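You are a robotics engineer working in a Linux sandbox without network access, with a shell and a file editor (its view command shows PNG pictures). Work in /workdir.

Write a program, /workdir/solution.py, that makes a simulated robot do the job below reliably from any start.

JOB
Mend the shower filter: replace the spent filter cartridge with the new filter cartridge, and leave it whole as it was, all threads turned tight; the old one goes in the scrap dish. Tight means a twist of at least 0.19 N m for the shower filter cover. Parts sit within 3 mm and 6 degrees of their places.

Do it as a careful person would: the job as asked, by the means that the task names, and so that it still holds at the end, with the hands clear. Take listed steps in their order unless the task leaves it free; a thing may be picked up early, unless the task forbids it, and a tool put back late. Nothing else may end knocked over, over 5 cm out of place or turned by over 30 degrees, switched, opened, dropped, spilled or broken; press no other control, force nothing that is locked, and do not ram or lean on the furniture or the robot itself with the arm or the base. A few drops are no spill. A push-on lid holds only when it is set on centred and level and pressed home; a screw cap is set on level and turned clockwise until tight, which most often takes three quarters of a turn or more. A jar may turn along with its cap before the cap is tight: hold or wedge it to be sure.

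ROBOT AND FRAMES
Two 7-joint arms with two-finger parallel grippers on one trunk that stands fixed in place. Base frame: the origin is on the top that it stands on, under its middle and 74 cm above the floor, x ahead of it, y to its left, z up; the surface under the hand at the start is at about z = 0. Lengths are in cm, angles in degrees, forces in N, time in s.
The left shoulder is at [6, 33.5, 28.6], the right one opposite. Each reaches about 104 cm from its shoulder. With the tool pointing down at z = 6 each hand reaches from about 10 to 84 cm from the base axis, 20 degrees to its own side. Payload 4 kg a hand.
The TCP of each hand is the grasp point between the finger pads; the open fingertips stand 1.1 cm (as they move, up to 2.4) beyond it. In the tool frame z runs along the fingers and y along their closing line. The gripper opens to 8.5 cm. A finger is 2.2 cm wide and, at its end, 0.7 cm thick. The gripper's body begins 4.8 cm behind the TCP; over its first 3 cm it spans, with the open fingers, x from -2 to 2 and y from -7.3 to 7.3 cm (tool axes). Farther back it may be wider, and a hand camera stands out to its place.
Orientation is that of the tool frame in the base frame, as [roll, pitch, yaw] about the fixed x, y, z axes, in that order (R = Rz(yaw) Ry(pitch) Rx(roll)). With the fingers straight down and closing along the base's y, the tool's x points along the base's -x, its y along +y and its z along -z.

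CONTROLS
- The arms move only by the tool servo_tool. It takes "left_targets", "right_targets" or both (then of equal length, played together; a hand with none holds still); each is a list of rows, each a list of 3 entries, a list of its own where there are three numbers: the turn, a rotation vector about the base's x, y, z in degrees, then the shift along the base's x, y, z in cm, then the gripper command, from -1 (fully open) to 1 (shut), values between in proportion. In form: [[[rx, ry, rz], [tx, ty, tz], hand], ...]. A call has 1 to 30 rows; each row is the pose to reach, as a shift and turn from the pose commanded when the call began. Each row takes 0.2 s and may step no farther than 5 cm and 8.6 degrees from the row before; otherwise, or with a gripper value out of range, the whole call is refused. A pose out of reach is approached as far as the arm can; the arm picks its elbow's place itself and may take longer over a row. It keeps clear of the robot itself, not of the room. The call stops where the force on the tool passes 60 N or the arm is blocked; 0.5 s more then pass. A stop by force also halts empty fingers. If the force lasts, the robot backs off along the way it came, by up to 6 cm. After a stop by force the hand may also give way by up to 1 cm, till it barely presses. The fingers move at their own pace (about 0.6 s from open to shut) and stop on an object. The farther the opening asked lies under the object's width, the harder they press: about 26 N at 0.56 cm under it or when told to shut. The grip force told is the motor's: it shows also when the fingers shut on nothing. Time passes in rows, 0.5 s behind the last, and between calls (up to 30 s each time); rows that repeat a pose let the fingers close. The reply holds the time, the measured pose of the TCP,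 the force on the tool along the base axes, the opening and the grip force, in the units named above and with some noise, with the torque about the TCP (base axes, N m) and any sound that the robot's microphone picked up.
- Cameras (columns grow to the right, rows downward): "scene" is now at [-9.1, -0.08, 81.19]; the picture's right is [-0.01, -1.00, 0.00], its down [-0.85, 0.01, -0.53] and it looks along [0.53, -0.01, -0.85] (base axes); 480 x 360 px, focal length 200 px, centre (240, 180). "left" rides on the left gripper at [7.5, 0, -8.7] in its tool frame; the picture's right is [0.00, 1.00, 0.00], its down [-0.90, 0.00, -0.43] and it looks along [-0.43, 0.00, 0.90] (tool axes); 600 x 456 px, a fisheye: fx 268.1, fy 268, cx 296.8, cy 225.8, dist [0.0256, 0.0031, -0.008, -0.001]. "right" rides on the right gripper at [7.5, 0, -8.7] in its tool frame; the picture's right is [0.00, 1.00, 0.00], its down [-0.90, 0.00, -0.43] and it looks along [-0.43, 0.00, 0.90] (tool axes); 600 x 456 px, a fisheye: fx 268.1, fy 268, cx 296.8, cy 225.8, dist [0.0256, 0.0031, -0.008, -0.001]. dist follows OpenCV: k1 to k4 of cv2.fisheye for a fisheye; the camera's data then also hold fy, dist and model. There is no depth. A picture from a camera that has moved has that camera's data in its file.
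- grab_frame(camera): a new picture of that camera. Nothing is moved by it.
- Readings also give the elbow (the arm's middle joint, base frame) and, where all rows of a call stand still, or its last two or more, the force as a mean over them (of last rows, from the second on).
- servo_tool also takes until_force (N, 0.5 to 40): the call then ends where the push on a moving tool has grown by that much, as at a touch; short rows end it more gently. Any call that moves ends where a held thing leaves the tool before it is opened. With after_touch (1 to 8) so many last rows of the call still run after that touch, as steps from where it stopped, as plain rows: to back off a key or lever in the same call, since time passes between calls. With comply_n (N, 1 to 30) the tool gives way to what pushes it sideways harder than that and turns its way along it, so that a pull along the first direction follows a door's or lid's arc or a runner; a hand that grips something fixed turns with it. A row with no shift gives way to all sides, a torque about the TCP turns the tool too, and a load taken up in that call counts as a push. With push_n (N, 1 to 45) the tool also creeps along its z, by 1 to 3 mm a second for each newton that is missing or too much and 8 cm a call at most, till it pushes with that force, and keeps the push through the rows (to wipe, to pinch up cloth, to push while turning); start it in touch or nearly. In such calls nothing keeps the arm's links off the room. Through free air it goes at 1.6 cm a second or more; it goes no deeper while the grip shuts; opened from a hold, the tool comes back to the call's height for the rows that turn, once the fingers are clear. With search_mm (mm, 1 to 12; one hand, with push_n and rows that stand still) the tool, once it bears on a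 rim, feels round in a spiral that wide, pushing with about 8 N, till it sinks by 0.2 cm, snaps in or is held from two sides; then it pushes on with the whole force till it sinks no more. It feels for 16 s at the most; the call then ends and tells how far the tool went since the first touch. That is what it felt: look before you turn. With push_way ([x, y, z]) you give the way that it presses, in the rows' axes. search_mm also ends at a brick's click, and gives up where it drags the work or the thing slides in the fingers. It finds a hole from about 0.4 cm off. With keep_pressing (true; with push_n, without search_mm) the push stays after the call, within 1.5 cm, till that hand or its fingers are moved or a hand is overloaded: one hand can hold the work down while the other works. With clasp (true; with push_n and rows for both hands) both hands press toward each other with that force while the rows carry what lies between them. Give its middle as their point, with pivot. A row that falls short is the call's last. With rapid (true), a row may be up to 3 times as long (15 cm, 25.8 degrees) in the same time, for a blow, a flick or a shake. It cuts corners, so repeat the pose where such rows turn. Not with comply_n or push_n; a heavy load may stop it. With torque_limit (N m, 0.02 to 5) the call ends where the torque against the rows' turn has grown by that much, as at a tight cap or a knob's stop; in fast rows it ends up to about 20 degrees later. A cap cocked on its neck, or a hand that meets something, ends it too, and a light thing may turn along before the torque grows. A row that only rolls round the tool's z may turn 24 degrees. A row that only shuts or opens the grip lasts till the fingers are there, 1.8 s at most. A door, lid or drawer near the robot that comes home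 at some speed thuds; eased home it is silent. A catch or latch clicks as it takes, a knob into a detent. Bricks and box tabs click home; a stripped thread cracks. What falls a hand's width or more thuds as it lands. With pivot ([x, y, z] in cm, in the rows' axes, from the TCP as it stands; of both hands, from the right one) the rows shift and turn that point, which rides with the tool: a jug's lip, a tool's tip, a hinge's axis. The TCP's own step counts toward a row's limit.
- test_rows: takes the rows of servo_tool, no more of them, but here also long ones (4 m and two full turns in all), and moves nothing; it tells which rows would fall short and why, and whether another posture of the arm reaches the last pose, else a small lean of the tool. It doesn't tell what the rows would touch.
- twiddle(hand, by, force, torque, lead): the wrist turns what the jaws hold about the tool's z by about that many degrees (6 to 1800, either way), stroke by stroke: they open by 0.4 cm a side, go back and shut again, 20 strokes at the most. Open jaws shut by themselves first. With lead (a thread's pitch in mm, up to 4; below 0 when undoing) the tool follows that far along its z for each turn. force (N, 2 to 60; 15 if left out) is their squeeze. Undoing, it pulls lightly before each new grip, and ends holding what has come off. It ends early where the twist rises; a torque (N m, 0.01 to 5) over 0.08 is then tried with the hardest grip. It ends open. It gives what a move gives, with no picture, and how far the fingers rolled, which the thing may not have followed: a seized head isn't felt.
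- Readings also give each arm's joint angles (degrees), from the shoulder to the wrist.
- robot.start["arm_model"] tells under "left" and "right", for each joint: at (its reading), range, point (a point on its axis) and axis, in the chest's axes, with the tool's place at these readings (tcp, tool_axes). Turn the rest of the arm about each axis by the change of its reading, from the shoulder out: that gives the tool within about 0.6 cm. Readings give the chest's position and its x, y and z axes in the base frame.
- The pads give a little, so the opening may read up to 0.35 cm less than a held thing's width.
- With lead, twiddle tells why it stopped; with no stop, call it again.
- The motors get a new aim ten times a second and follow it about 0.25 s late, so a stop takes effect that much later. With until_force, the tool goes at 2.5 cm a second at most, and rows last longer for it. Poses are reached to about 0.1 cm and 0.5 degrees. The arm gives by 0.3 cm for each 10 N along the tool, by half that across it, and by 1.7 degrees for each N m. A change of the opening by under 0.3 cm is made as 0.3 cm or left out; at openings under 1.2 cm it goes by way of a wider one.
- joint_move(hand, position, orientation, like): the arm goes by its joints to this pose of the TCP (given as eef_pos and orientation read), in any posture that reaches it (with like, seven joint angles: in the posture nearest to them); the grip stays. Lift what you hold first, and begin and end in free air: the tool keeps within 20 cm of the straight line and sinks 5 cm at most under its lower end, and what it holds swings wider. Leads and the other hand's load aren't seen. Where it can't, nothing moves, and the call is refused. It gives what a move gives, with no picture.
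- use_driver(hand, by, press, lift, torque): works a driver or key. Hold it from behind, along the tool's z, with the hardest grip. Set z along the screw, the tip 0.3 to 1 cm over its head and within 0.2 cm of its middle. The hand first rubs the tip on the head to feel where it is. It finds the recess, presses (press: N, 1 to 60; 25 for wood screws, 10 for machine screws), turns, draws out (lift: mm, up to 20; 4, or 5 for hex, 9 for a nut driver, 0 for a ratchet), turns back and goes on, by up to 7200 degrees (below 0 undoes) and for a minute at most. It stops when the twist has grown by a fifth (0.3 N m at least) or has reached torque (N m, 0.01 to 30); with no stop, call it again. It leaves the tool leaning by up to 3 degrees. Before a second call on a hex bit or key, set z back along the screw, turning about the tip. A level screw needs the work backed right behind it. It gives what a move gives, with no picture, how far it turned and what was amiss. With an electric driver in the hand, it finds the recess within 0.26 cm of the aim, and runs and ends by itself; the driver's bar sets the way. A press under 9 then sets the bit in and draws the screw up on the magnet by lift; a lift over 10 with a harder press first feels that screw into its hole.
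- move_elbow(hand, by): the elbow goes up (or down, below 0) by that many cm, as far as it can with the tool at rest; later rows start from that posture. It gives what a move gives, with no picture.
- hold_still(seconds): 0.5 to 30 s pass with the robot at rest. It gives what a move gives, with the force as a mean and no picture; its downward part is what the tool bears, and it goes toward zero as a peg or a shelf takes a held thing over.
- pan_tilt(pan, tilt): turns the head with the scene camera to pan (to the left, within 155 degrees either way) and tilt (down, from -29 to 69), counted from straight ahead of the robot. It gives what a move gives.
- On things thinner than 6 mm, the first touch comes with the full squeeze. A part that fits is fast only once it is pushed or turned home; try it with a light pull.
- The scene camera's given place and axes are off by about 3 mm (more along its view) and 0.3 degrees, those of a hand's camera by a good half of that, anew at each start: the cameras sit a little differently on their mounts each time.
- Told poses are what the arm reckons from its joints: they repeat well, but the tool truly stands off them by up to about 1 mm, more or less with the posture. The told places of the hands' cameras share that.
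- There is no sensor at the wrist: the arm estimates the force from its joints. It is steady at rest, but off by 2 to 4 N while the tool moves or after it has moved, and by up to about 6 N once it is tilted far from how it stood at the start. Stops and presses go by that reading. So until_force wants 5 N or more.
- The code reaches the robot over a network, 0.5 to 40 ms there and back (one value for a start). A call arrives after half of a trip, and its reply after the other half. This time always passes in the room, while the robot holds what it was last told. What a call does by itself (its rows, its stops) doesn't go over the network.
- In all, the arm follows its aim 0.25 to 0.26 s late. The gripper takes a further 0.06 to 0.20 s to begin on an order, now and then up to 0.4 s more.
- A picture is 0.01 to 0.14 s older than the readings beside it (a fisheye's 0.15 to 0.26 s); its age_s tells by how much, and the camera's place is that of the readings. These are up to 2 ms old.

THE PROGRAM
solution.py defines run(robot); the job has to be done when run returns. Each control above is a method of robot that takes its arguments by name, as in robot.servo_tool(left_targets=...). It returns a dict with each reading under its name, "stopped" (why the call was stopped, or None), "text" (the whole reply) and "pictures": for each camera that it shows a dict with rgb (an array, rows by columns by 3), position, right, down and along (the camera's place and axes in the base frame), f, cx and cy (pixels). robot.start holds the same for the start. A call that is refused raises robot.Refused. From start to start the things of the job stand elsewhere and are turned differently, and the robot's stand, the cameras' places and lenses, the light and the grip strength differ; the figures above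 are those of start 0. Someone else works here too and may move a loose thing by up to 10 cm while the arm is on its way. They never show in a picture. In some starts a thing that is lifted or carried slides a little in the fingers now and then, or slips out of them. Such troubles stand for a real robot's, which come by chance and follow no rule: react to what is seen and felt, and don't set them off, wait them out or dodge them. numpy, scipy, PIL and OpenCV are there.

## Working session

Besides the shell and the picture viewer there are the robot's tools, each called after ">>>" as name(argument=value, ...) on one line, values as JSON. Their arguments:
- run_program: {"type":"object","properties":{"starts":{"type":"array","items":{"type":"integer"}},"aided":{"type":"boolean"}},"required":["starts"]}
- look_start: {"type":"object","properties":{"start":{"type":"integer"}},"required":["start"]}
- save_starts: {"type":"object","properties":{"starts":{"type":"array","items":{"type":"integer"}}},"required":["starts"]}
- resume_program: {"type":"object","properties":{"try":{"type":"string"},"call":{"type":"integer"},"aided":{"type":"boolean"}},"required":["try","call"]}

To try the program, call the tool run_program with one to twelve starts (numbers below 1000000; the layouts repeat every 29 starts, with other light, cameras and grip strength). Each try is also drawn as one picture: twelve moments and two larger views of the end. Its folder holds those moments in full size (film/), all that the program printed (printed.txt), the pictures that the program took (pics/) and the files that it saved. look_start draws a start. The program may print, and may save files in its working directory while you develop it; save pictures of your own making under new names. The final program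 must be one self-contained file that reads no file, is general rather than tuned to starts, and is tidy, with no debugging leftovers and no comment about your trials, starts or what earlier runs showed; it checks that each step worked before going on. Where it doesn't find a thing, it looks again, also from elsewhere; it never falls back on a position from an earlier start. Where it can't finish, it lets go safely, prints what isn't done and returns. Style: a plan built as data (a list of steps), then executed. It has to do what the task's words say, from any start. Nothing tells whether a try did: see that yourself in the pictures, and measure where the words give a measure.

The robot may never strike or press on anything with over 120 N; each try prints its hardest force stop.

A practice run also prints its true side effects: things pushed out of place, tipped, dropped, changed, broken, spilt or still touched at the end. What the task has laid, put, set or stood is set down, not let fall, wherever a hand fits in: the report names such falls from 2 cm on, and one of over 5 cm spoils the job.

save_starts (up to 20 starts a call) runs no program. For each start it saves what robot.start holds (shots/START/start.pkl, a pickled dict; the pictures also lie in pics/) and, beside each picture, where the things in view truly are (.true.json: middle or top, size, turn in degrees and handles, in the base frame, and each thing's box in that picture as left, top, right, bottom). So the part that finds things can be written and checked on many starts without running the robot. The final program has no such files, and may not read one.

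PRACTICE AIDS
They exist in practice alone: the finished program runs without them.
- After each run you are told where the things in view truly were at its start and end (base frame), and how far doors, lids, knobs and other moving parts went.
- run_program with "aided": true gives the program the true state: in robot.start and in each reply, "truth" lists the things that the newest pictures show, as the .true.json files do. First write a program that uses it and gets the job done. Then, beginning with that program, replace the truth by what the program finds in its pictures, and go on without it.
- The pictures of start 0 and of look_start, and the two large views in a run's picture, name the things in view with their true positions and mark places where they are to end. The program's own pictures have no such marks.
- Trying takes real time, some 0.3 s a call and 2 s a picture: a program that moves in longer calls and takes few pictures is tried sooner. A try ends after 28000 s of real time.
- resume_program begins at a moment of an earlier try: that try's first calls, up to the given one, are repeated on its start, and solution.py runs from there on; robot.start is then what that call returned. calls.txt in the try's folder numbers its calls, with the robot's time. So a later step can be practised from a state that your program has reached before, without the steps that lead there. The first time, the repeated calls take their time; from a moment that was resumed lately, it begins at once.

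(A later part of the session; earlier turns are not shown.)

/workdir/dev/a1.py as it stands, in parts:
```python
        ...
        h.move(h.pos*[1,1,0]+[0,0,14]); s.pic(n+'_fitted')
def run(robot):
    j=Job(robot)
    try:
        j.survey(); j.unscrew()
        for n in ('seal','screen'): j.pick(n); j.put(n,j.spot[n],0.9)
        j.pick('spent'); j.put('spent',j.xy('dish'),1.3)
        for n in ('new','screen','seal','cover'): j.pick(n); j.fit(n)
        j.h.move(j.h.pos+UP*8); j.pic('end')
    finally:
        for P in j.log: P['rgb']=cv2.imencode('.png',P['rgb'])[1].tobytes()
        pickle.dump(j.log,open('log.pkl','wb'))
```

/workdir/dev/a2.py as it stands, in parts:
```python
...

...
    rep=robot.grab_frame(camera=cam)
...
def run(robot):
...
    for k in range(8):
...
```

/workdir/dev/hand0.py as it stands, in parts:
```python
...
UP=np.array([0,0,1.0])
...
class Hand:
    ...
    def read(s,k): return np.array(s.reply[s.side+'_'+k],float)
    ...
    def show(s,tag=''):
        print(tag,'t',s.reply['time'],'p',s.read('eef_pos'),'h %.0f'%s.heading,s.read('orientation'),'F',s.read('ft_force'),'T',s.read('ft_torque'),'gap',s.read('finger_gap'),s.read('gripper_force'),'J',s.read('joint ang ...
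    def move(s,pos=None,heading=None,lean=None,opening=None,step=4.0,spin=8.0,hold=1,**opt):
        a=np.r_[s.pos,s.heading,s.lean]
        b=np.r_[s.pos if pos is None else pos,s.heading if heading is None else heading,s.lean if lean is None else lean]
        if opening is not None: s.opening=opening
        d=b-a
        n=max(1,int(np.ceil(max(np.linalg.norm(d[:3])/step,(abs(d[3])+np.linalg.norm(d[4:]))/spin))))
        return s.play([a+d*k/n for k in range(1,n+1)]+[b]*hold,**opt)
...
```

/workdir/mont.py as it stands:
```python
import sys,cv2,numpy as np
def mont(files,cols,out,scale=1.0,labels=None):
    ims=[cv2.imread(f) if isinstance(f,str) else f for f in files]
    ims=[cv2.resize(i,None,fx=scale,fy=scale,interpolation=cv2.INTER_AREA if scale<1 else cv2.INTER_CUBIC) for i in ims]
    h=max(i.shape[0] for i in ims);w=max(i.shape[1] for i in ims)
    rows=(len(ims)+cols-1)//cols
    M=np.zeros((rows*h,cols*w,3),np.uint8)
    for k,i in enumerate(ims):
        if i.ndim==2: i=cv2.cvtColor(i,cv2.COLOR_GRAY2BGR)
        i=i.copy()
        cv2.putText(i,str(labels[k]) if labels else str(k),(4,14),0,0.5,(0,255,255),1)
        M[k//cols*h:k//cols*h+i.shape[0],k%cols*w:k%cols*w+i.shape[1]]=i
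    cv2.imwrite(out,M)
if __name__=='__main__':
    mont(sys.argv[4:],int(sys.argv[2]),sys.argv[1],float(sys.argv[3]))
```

```bash
cd /workdir; cut -c1-200 runs/013_start0/printed.txt
```

```text
arm right [np.float64(1.0797147030581735), np.float64(20.96999294313173)]
idle t 4.9 p [30.03 59.92 38.01] h -106 [ 179.9    0.1 -106.2] F [-0.9 -1.9  0.3] T [ 0.42  0.01 -0.17] gap 8.51 0.1 J [-51.   6.  -3.  86.   0.  87. 154.]  
unwound t 9.2 p [ 44.62 -31.06  35.02] h 3 [180.    0.    3.1] F [ 1.8 -1.5 -0.8] T [0.2  0.07 0.12] gap 8.51 0.0 J [12. 10. 11. 87. -2. 83.  3.]  
elbow t 10.1 p [ 44.64 -31.08  35.02] h 3 [-180.     0.     3.4] F [ 1.8 -1.5 -0.9] T [0.19 0.06 0.13] gap 8.51 0.0 J [12. 10. 11. 87. -2. 83.  3.]  
over t 14.0 p [ 55.75 -13.54  21.98] h -45 [179.9   0.  -45. ] F [ 1.9 -1.6  2. ] T [0.18 0.1  0.24] gap 8.51 0.0 J [ 29.  34.  14.  75.  -8.  71. -60.]  
spot cover (np.float64(12.054222792677095), array([ 64.73452378, -21.59188309]))
spot seal (np.float64(12.199748075035824), array([45.64264069, -6.74264069]))
spot screen (np.float64(18.969872064620542), array([42.81421356,  0.32842712]))
stroke t 24.2 p [ 55.88 -13.58   7.55] h 164 [-179.9    0.1  164.2] F [ 3.9 -2.4  0.1] T [-0.13  0.14  0.06] gap 5.73 25.6 J [ -9.  61. -62.  84.  56.  69. 103.]  
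stroke t 35.7 p [ 55.9  -13.59   7.71] h 164 [-179.9   -0.2  164.3] F [ 2.2 -1.2  0.7] T [-0.14  0.35  0.13] gap 5.8 25.7 J [ -7.  58. -56.  84.  51.  66. 106.]  
stroke t 47.4 p [ 55.86 -13.56   7.83] h 164 [-180.     0.1  164.4] F [ 1.3 -1.5 -2.3] T [-0.05  0.01  0.18] gap 5.75 26.1 J [-10.  64. -67.  84.  60.  72. 101.]  
stroke t 59.1 p [ 55.81 -13.53   8.25] h 164 [180.    0.  164.3] F [ 2.3 -2.1 -2. ] T [0.29 0.38 0.06] gap 5.73 25.8 J [ -8.  58. -58.  84.  52.  67. 106.]  
   in hand cover_free [0.14 0.1  0.55] tilt 1 gap 5.73 t 59.1
   in hand cover_lifted [0.09 0.06 0.57] tilt 1 gap 5.73 t 60.8
lifted t 60.8 p [ 55.77 -13.48  14.67] h 164 [180.   -0.1 164.2] F [ 2.3 -1.  -1.8] T [0.04 0.36 0.06] gap 5.73 25.4 J [ -8.  53. -61.  80.  47.  73. 109.]  
   in hand cover_carry [ 0.01 -0.1   0.54] tilt 1 gap 5.73 t 67.2
   in hand cover_low [-0.01  0.01  0.51] tilt 1 gap 5.73 t 68.6
set cover t 70.4 p [ 64.72 -21.59   5.58] h -45 [179.9   0.  -45.1] F [ 0.  -1.7  1.4] T [ 0.13 -0.08  0.23] gap 5.73 25.5 J [  5.  54. -11.  70.  11.  57. -63.] stopped in row 6 (right hand): the for
   dz 0.04237502210266619
   MOVED shower filter cover [64.7, -21.6, 6.0] [64.7, -21.5, 5.0] 0 t 71.3
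grip seal t 83.5 p [ 55.81 -13.49  10.23] h -45 [-179.9    0.2  -44.7] F [ 0.1 -2.5  0.9] T [0.02 0.07 0.11] gap 2.99 26.1 J [ 14.  43. -12.  84.  10.  54. -73.]  
   in hand seal_gripped [0.01 0.02 2.13] tilt 0 gap 2.99 t 83.5
lift t 84.7 p [ 55.8  -13.51  12.22] h -45 [-179.8    0.2  -44.8] F [ 1.8 -0.9 -3.7] T [0.05 0.06 0.  ] gap 2.99 25.8 J [ 14.  41. -12.  83.   9.  57. -73.]  
   MOVED steel sediment screen [55.8, -13.5, 7.2] [55.8, -13.5, 9.2] 0 t 84.7
   MOVED spent filter cartridge [55.8, -13.5, 4.7] [55.8, -13.5, 6.7] 0 t 84.7
   MOVED shower filter base [55.8, -13.5, 4.8] [55.8, -13.5, 6.8] 0 t 84.7
   in hand seal_lifted [0.   0.   2.12] tilt 0 gap 2.99 t 84.7
   MOVED steel sediment screen [55.8, -13.5, 9.2] [45.7, -6.7, 9.1] 1 t 86.5
   MOVED spent filter cartridge [55.8, -13.5, 6.7] [45.7, -6.8, 6.7] 1 t 86.5
   MOVED shower filter base [55.8, -13.5, 6.8] [45.7, -6.8, 6.8] 1 t 86.5
   in hand seal_carry [ 0.01 -0.06  2.16] tilt 1 gap 2.99 t 86.5
   MOVED steel sediment screen [45.7, -6.7, 9.1] [45.6, -6.9, 7.1] 0 t 87.7
   MOVED spent filter cartridge [45.7, -6.8, 6.7] [45.6, -6.9, 4.7] 0 t 87.7
   MOVED shower filter base [45.7, -6.8, 6.8] [45.6, -6.9, 4.8] 0 t 87.7
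   in hand seal_low [0.04 0.02 1.91] tilt 0 gap 2.99 t 87.7
set seal t 88.8 p [45.57 -6.86 10.01] h -45 [179.5  -0.3 -44.8] F [ 0.6 -0.3 -2.1] T [-0.09 -0.08  0.11] gap 2.99 25.6 J [ 26.  37. -11.  97.  10.  48. -87.] stopped in row 3 (right hand): the force o
   dz 6.607253547842966
Traceback (most recent call last):
  File "solution.py", line 155, in run
    for n in ('seal','screen'): j.pick(n); j.put(n,j.spot[n],0.9)
                                           ~~~~~^^^^^^^^^^^^^^^^^
  File "solution.py", line 125, in put
    h.move([p[0],p[1],z-0.5],step=0.25,hold=0,until_force=5); h.show('set '+n); print('   dz',h.read('eef_pos')[2]-z); assert h.read('eef_pos')[2]-z<1.8
                                                                                                                              ^^^^^^^^^^^^^^^^^^^^^^^^^^
AssertionError
```

```bash
cd /workdir; sed -n 36,52p runs/013_start0/calls.txt | tr '\n' ';'; python3 - <<'E'
s=open('/workdir/dev/a1.py').read()
s=s[:s.index('def run(robot)')]
s+='''
def tc(robot,cam):
    rep=robot.grab_frame(camera=cam)
    print('     ',[(t['name'][-6:],t['centre'],t['tilt']) for t in rep['truth'] if t['name'].endswith(('base','seal','screen','cartridge')) and 'new' not in t['name']])
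def run(robot):
    h=Hand(robot,'right'); i=Hand(robot,'left'); b=np.array([55.8,-13.5])
    h.show('h'); i.show('i')
    h.move([62,-20,16],-60)
    a=np.array([0,1.0,0]); e=25; back=a*np.cos(np.radians(e))+UP*np.sin(np.radians(e)); lean=np.cross(UP,a)*(90-e)
    c=np.r_[b,5.3]+1.4*back
    i.move(c+8*back+UP*20,-90,lean,opening=7); i.show('pre')
    i.reply=robot.move_elbow(hand='left',by=20); i.show('elbow')
    i.move(c+8*back,hold=2); i.show('pre2'); tc(robot,'left')
    i.move(c,step=1.5,hold=2); i.show('at'); tc(robot,'left'); tc(robot,'scene')
    i.move(opening=0,hold=0); i.show('grip')
    i.move(c-UP*0.15); i.show('press'); tc(robot,'left')
    h.opening=5.2
    h.move(np.r_[b,16],-90); h.show('over')
    h.move(np.r_[b,10.1],step=1.5,hold=2); h.show('at'); tc(robot,'right'); tc(robot,'left')
    h.move(opening=0,hold=0); h.show('grip')
    for k in range(8):
        h.move(h.pos+UP*0.25,hold=2); h.show('pull'); i.show('    i'); tc(robot,'left')
    tc(robot,'scene')
'''
open('/workdir/dev/a2.py','w').write(s)
E
cat dev/hand0.py dev/a2.py > solution.py
```

```text
36 70.4 s servo_tool;37 71.3 s servo_tool;38 71.3 s grab_frame;39 72.6 s servo_tool;40 72.7 s grab_frame;41 74.4 s servo_tool;42 74.5 s grab_frame;43 77.8 s servo_tool;44 77.8 s grab_frame;45 81.2 s servo_tool;46 81.2 s grab_frame;47 82.4 s servo_tool;48 82.4 s grab_frame;49 83.5 s servo_tool;50 83.6 s grab_frame;51 84.7 s servo_tool;52 84.8 s grab_frame;
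```

>>> resume_program(try="013_start0", call=40, aided=true)

```text
start 0: the program ran to its end; ended at 102 s after 33 calls; force stops 0; side effects: sf spent is still touched; sf seal is still touched; picture: runs/014_start0/film.png
truly, at the start (base frame, cm): new filter cartridge middle [31.3, 3.8, 2.9], turned -104.0 degrees; shower filter cover middle [55.8, -13.5, 6.8], turned 135.0 degrees; scrap top [25.7, 15.8, 1.3], turned 135.0 degrees; shower filter leaflet middle [29.7, -22.7, 13.3], turned 125.0 degrees; shower filter base middle [55.8, -13.5, 4.8], turned 135.0 degrees; shower filter work board middle [41.4, -2.5, 0.9], turned 135.0 degrees; scrap dish middle [25.7, 15.8, 2.2], turned 135.0 degrees
truly, at the end (base frame, cm): new filter cartridge middle [31.3, 3.8, 2.9], turned -104.0 degrees; steel sediment screen middle [55.8, -13.5, 7.2], turned 136.0 degrees; filter seal middle [55.8, -13.5, 10.0], turned 136.0 degrees; shower filter cover middle [64.7, -21.5, 5.0], turned -15.0 degrees; spent filter cartridge middle [55.8, -13.5, 4.7], turned 136.0 degrees; scrap top [25.7, 15.8, 1.3], turned 135.0 degrees; shower filter base middle [55.8, -13.5, 4.8], turned 136.0 degrees; shower filter work board middle [41.4, -2.5, 0.9], turned 135.0 degrees; shower filter leaflet middle [29.7, -22.7, 13.3], turned 125.0 degrees; scrap dish middle [25.7, 15.8, 2.2], turned 135.0 degrees
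1.17] h -90 [-179.6   -0.1  -89.9] F [ 1.9 -0.4 -0.6] T [-0.01  0.17 -0.02] gap 2.88 26.0 J [  20.   41.   -1.   84.    1.   54. -112.]  
    i t 87.2 p [ 55.8  -12.14   5.86] h -90 [179.8 -65.1 -89.8] F [-2.2 -2.2  4.7] T [ 0.52 -0.04  0.21] gap 4.05 25.6 J [ 10.  66. -15.  87. -86.  48. 149.]  
      [('screen', [55.8, -13.5, 7.2], 0), ('r seal', [55.8, -13.5, 9.1], 0), ('tridge', [55.8, -13.5, 4.7], 0), ('r base', [55.8, -13.5, 4.8], 0)]
pull t 98.1 p [ 55.81 -13.54  11.31] h -90 [-179.7   -0.1  -89.9] F [ 1.  -0.5 -0.7] T [ 0.01  0.14 -0.18] gap 2.88 25.4 J [  20.   41.   -1.   84.    1.   55. -112.]  
    i t 87.2 p [ 55.8  -12.14   5.86] h -90 [179.8 -65.1 -89.8] F [-2.2 -2.2  4.7] T [ 0.52 -0.04  0.21] gap 4.05 25.6 J [ 10.  66. -15.  87. -86.  48. 149.]  
      [('screen', [55.8, -13.5, 7.2], 0), ('r seal', [55.8, -13.5, 9.3], 0), ('tridge', [55.8, -13.5, 4.7], 0), ('r base', [55.8, -13.5, 4.8], 0)]
pull t 99.3 p [ 55.78 -13.58  11.56] h -90 [-179.7   -0.1  -89.9] F [ 0.9 -0.4 -1.6] T [ 0.03  0.05 -0.16] gap 2.88 26.0 J [  20.   41.   -1.   84.    1.   55. -112.]  
    i t 87.2 p [ 55.8  -12.14   5.86] h -90 [179.8 -65.1 -89.8] F [-2.2 -2.2  4.7] T [ 0.52 -0.04  0.21] gap 4.05 25.6 J [ 10.  66. -15.  87. -86.  48. 149.]  
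      [('screen', [55.8, -13.5, 7.2], 0), ('r seal', [55.8, -13.5, 9.5], 0), ('tridge', [55.8, -13.5, 4.7], 0), ('r base', [55.8, -13.5, 4.8], 0)]
pull t 100.4 p [ 55.8  -13.55  11.8 ] h -90 [-179.7   -0.1  -89.9] F [ 0.3  0.3 -1.5] T [-0.14 -0.06 -0.15] gap 2.88 26.3 J [  20.   41.   -1.   84.    1.   55. -112.]  
    i t 87.2 p [ 55.8  -12.14   5.86] h -90 [179.8 -65.1 -89.8] F [-2.2 -2.2  4.7] T [ 0.52 -0.04  0.21] gap 4.05 25.6 J [ 10.  66. -15.  87. -86.  48. 149.]  
      [('screen', [55.8, -13.5, 7.2], 0), ('r seal', [55.8, -13.5, 9.8], 0), ('tridge', [55.8, -13.5, 4.7], 0), ('r base', [55.8, -13.5, 4.8], 0)]
pull t 101.6 p [ 55.78 -13.55  12.03] h -90 [-179.7   -0.1  -89.9] F [ 0.5 -0.6 -2. ] T [-0.03  0.   -0.19] gap 2.88 25.8 J [  20.   40.   -1.   84.    1.   56. -112.]  
    i t 87.2 p [ 55.8  -12.14   5.86] h -90 [179.8 -65.1 -89.8] F [-2.2 -2.2  4.7] T [ 0.52 -0.04  0.21] gap 4.05 25.6 J [ 10.  66. -15.  87. -86.  48. 149.]  
      [('screen', [55.8, -13.5, 7.2], 0), ('r seal', [55.8, -13.5, 10.0], 0), ('tridge', [55.8, -13.5, 4.7], 0), ('r base', [55.8, -13.5, 4.8], 0)]
      [('screen', [55.8, -13.5, 7.2], 0), ('r seal', [55.8, -13.5, 10.0], 0), ('tridge', [55.8, -13.5, 4.7], 0), ('r base', [55.8, -13.5, 4.8], 0)]
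```

```bash
cd /workdir; cut -c1-230 runs/014_start0/printed.txt
```

```text
h t 72.7 p [ 64.75 -21.57  13.55] h -45 [179.9   0.  -45.2] F [ 0.6 -2.1  0.4] T [ 0.17 -0.13  0.01] gap 7.47 0.2 J [  5.  48. -12.  66.   9.  67. -62.]  ['taken']
i t 72.7 p [30.01 59.92 37.98] h -106 [ 179.9    0.1 -106.2] F [-0.6 -1.7  0.5] T [ 0.36  0.09 -0.14] gap 8.51 0.1 J [-51.   6.  -3.  86.   0.  87. 154.]  ['taken']
pre t 78.9 p [55.79 -4.84 29.26] h -90 [179.8 -65.1 -89.8] F [-1.6 -3.9  1.9] T [ 0.73 -0.09  0.17] gap 7.04 0.2 J [ -8.  43. -32.  89. -59.  51. 115.]  
elbow t 80.4 p [55.79 -4.85 29.28] h -90 [179.9 -65.1 -89.9] F [-1.5 -2.7  2.7] T [0.65 0.02 0.2 ] gap 7.04 0.0 J [  4.  39. -11.  90. -71.  61. 121.]  
pre2 t 82.4 p [55.77 -4.84  9.27] h -90 [179.8 -65.1 -89.8] F [-2.  -3.9  2.6] T [ 0.78 -0.01  0.14] gap 7.04 0.1 J [  4.  60. -12.  93. -81.  54. 148.]  
      [('screen', [55.8, -13.5, 7.2], 0), ('r seal', [55.8, -13.5, 8.1], 0), ('tridge', [55.8, -13.5, 4.7], 0), ('r base', [55.8, -13.5, 4.8], 0)]
at t 84.5 p [ 55.79 -12.15   5.84] h -90 [179.8 -65.1 -89.8] F [-1.6 -2.5  2.1] T [ 0.5  -0.07  0.1 ] gap 7.04 0.0 J [ 10.  66. -15.  87. -86.  48. 149.]  
      [('screen', [55.8, -13.5, 7.2], 0), ('r seal', [55.8, -13.5, 8.1], 0), ('tridge', [55.8, -13.5, 4.7], 0), ('r base', [55.8, -13.5, 4.8], 0)]
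      [('screen', [55.8, -13.5, 7.2], 0), ('r seal', [55.8, -13.5, 8.1], 0), ('tridge', [55.8, -13.5, 4.7], 0), ('r base', [55.8, -13.5, 4.8], 0)]
grip t 86.3 p [ 55.8  -12.14   5.86] h -90 [179.8 -65.1 -89.8] F [-1.1 -2.9  2.2] T [ 0.49 -0.12  0.05] gap 4.05 25.6 J [ 10.  66. -15.  87. -86.  48. 149.]  
press t 87.2 p [ 55.8  -12.14   5.86] h -90 [179.8 -65.1 -89.8] F [-2.2 -2.2  4.7] T [ 0.52 -0.04  0.21] gap 4.05 25.6 J [ 10.  66. -15.  87. -86.  48. 149.]  
      [('screen', [55.8, -13.5, 7.2], 0), ('r seal', [55.8, -13.5, 8.1], 0), ('tridge', [55.8, -13.5, 4.7], 0), ('r base', [55.8, -13.5, 4.8], 0)]
over t 88.8 p [ 55.75 -13.52  15.96] h -90 [-179.7   -0.1  -90. ] F [ 2.8 -2.5 -1.4] T [0.4  0.29 0.13] gap 5.24 0.2 J [  20.   38.   -2.   81.    2.   61. -112.]  
at t 90.5 p [ 55.74 -13.54  10.05] h -90 [-179.8   -0.1  -89.9] F [ 1.7 -0.4  0.6] T [-0.04  0.23  0.23] gap 5.24 0.0 J [  20.   42.   -1.   85.    1.   53. -112.]  
      [('screen', [55.8, -13.5, 7.2], 0), ('r seal', [55.8, -13.5, 8.1], 0), ('tridge', [55.8, -13.5, 4.7], 0), ('r base', [55.8, -13.5, 4.8], 0)]
      [('screen', [55.8, -13.5, 7.2], 0), ('r seal', [55.8, -13.5, 8.1], 0), ('tridge', [55.8, -13.5, 4.7], 0), ('r base', [55.8, -13.5, 4.8], 0)]
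grip t 92.2 p [ 55.78 -13.53  10.08] h -90 [-179.7   -0.1  -89.9] F [ 1.6 -0.2  0.4] T [-0.08  0.28  0.22] gap 2.88 25.3 J [  20.   42.   -1.   85.    1.   53. -112.]  
pull t 93.4 p [ 55.76 -13.55  10.08] h -90 [-179.7   -0.1  -89.9] F [ 1.8 -0.1 -4.8] T [-0.11  0.21  0.21] gap 2.88 25.8 J [  20.   42.   -1.   85.    1.   53. -112.]  
    i t 87.2 p [ 55.8  -12.14   5.86] h -90 [179.8 -65.1 -89.8] F [-2.2 -2.2  4.7] T [ 0.52 -0.04  0.21] gap 4.05 25.6 J [ 10.  66. -15.  87. -86.  48. 149.]  
      [('screen', [55.8, -13.5, 7.2], 0), ('r seal', [55.8, -13.5, 8.1], 0), ('tridge', [55.8, -13.5, 4.7], 0), ('r base', [55.8, -13.5, 4.8], 0)]
pull t 94.5 p [ 55.75 -13.55  10.3 ] h -90 [-179.7   -0.1  -89.9] F [ 2.2 -0.2 -8.2] T [-0.03  0.22  0.13] gap 2.88 25.6 J [  20.   42.   -1.   85.    1.   53. -112.]  
    i t 87.2 p [ 55.8  -12.14   5.86] h -90 [179.8 -65.1 -89.8] F [-2.2 -2.2  4.7] T [ 0.52 -0.04  0.21] gap 4.05 25.6 J [ 10.  66. -15.  87. -86.  48. 149.]  
      [('screen', [55.8, -13.5, 7.3], 0), ('r seal', [55.7, -13.5, 8.3], 0), ('tridge', [55.8, -13.5, 4.8], 0), ('r base', [55.8, -13.5, 4.9], 0)]
pull t 95.7 p [ 55.74 -13.56  10.59] h -90 [-179.7   -0.1  -89.9] F [ 1.5  0.1 -8.7] T [-0.07  0.23  0.05] gap 2.88 25.8 J [  20.   42.   -1.   85.    1.   54. -112.]  
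    i t 87.2 p [ 55.8  -12.14   5.86] h -90 [179.8 -65.1 -89.8] F [-2.2 -2.2  4.7] T [ 0.52 -0.04  0.21] gap 4.05 25.6 J [ 10.  66. -15.  87. -86.  48. 149.]  
      [('screen', [55.8, -13.5, 7.3], 0), ('r seal', [55.7, -13.5, 8.6], 0), ('tridge', [55.8, -13.5, 4.8], 0), ('r base', [55.8, -13.5, 4.9], 0)]
pull t 96.9 p [ 55.8  -13.55  11.17] h -90 [-179.6   -0.1  -89.9] F [ 1.9 -0.4 -0.6] T [-0.01  0.17 -0.02] gap 2.88 26.0 J [  20.   41.   -1.   84.    1.   54. -112.]  
    i t 87.2 p [ 55.8  -12.14   5.86] h -90 [179.8 -65.1 -89.8] F [-2.2 -2.2  4.7] T [ 0.52 -0.04  0.21] gap 4.05 25.6 J [ 10.  66. -15.  87. -86.  48. 149.]  
      [('screen', [55.8, -13.5, 7.2], 0), ('r seal', [55.8, -13.5, 9.1], 0), ('tridge', [55.8, -13.5, 4.7], 0), ('r base', [55.8, -13.5, 4.8], 0)]
pull t 98.1 p [ 55.81 -13.54  11.31] h -90 [-179.7   -0.1  -89.9] F [ 1.  -0.5 -0.7] T [ 0.01  0.14 -0.18] gap 2.88 25.4 J [  20.   41.   -1.   84.    1.   55. -112.]  
    i t 87.2 p [ 55.8  -12.14   5.86] h -90 [179.8 -65.1 -89.8] F [-2.2 -2.2  4.7] T [ 0.52 -0.04  0.21] gap 4.05 25.6 J [ 10.  66. -15.  87. -86.  48. 149.]  
      [('screen', [55.8, -13.5, 7.2], 0), ('r seal', [55.8, -13.5, 9.3], 0), ('tridge', [55.8, -13.5, 4.7], 0), ('r base', [55.8, -13.5, 4.8], 0)]
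pull t 99.3 p [ 55.78 -13.58  11.56] h -90 [-179.7   -0.1  -89.9] F [ 0.9 -0.4 -1.6] T [ 0.03  0.05 -0.16] gap 2.88 26.0 J [  20.   41.   -1.   84.    1.   55. -112.]  
    i t 87.2 p [ 55.8  -12.14   5.86] h -90 [179.8 -65.1 -89.8] F [-2.2 -2.2  4.7] T [ 0.52 -0.04  0.21] gap 4.05 25.6 J [ 10.  66. -15.  87. -86.  48. 149.]  
      [('screen', [55.8, -13.5, 7.2], 0), ('r seal', [55.8, -13.5, 9.5], 0), ('tridge', [55.8, -13.5, 4.7], 0), ('r base', [55.8, -13.5, 4.8], 0)]
pull t 100.4 p [ 55.8  -13.55  11.8 ] h -90 [-179.7   -0.1  -89.9] F [ 0.3  0.3 -1.5] T [-0.14 -0.06 -0.15] gap 2.88 26.3 J [  20.   41.   -1.   84.    1.   55. -112.]  
    i t 87.2 p [ 55.8  -12.14   5.86] h -90 [179.8 -65.1 -89.8] F [-2.2 -2.2  4.7] T [ 0.52 -0.04  0.21] gap 4.05 25.6 J [ 10.  66. -15.  87. -86.  48. 149.]  
      [('screen', [55.8, -13.5, 7.2], 0), ('r seal', [55.8, -13.5, 9.8], 0), ('tridge', [55.8, -13.5, 4.7], 0), ('r base', [55.8, -13.5, 4.8], 0)]
pull t 101.6 p [ 55.78 -13.55  12.03] h -90 [-179.7   -0.1  -89.9] F [ 0.5 -0.6 -2. ] T [-0.03  0.   -0.19] gap 2.88 25.8 J [  20.   40.   -1.   84.    1.   56. -112.]  
    i t 87.2 p [ 55.8  -12.14   5.86] h -90 [179.8 -65.1 -89.8] F [-2.2 -2.2  4.7] T [ 0.52 -0.04  0.21] gap 4.05 25.6 J [ 10.  66. -15.  87. -86.  48. 149.]  
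      [('screen', [55.8, -13.5, 7.2], 0), ('r seal', [55.8, -13.5, 10.0], 0), ('tridge', [55.8, -13.5, 4.7], 0), ('r base', [55.8, -13.5, 4.8], 0)]
      [('screen', [55.8, -13.5, 7.2], 0), ('r seal', [55.8, -13.5, 10.0], 0), ('tridge', [55.8, -13.5, 4.7], 0), ('r base', [55.8, -13.5, 4.8], 0)]
```

```bash
cd /workdir; ls runs/014_start0/pics | grep png | tr '\n' ' '; python3 -c "
from mont import mont
import cv2,glob
F=sorted(glob.glob('runs/014_start0/pics/*.png'))
F=[f for f in F if '/000_' not in f]
L=[f for f in F if 'left' in f]; S=[f for f in F if 'scene' in f]; R=[f for f in F if 'right' in f]
rot=lambda f: cv2.rotate(cv2.imread(f),cv2.ROTATE_180)
mont([rot(L[0]),rot(L[1]),rot(L[3]),rot(L[-1]),cv2.imread(R[-1]),cv2.resize(cv2.imread(S[-1])[70:222,170:370],(600,456),interpolation=cv2.INTER_CUBIC)],3,'v/a.png',1.0)
"
```

```text
053_right.png 059_left.png 062_left.png 063_scene.png 066_left.png 070_right.png 071_left.png 074_left.png 076_left.png 079_left.png 081_left.png 083_left.png 085_left.png 087_left.png 090_left.png 091_scene.png 
```

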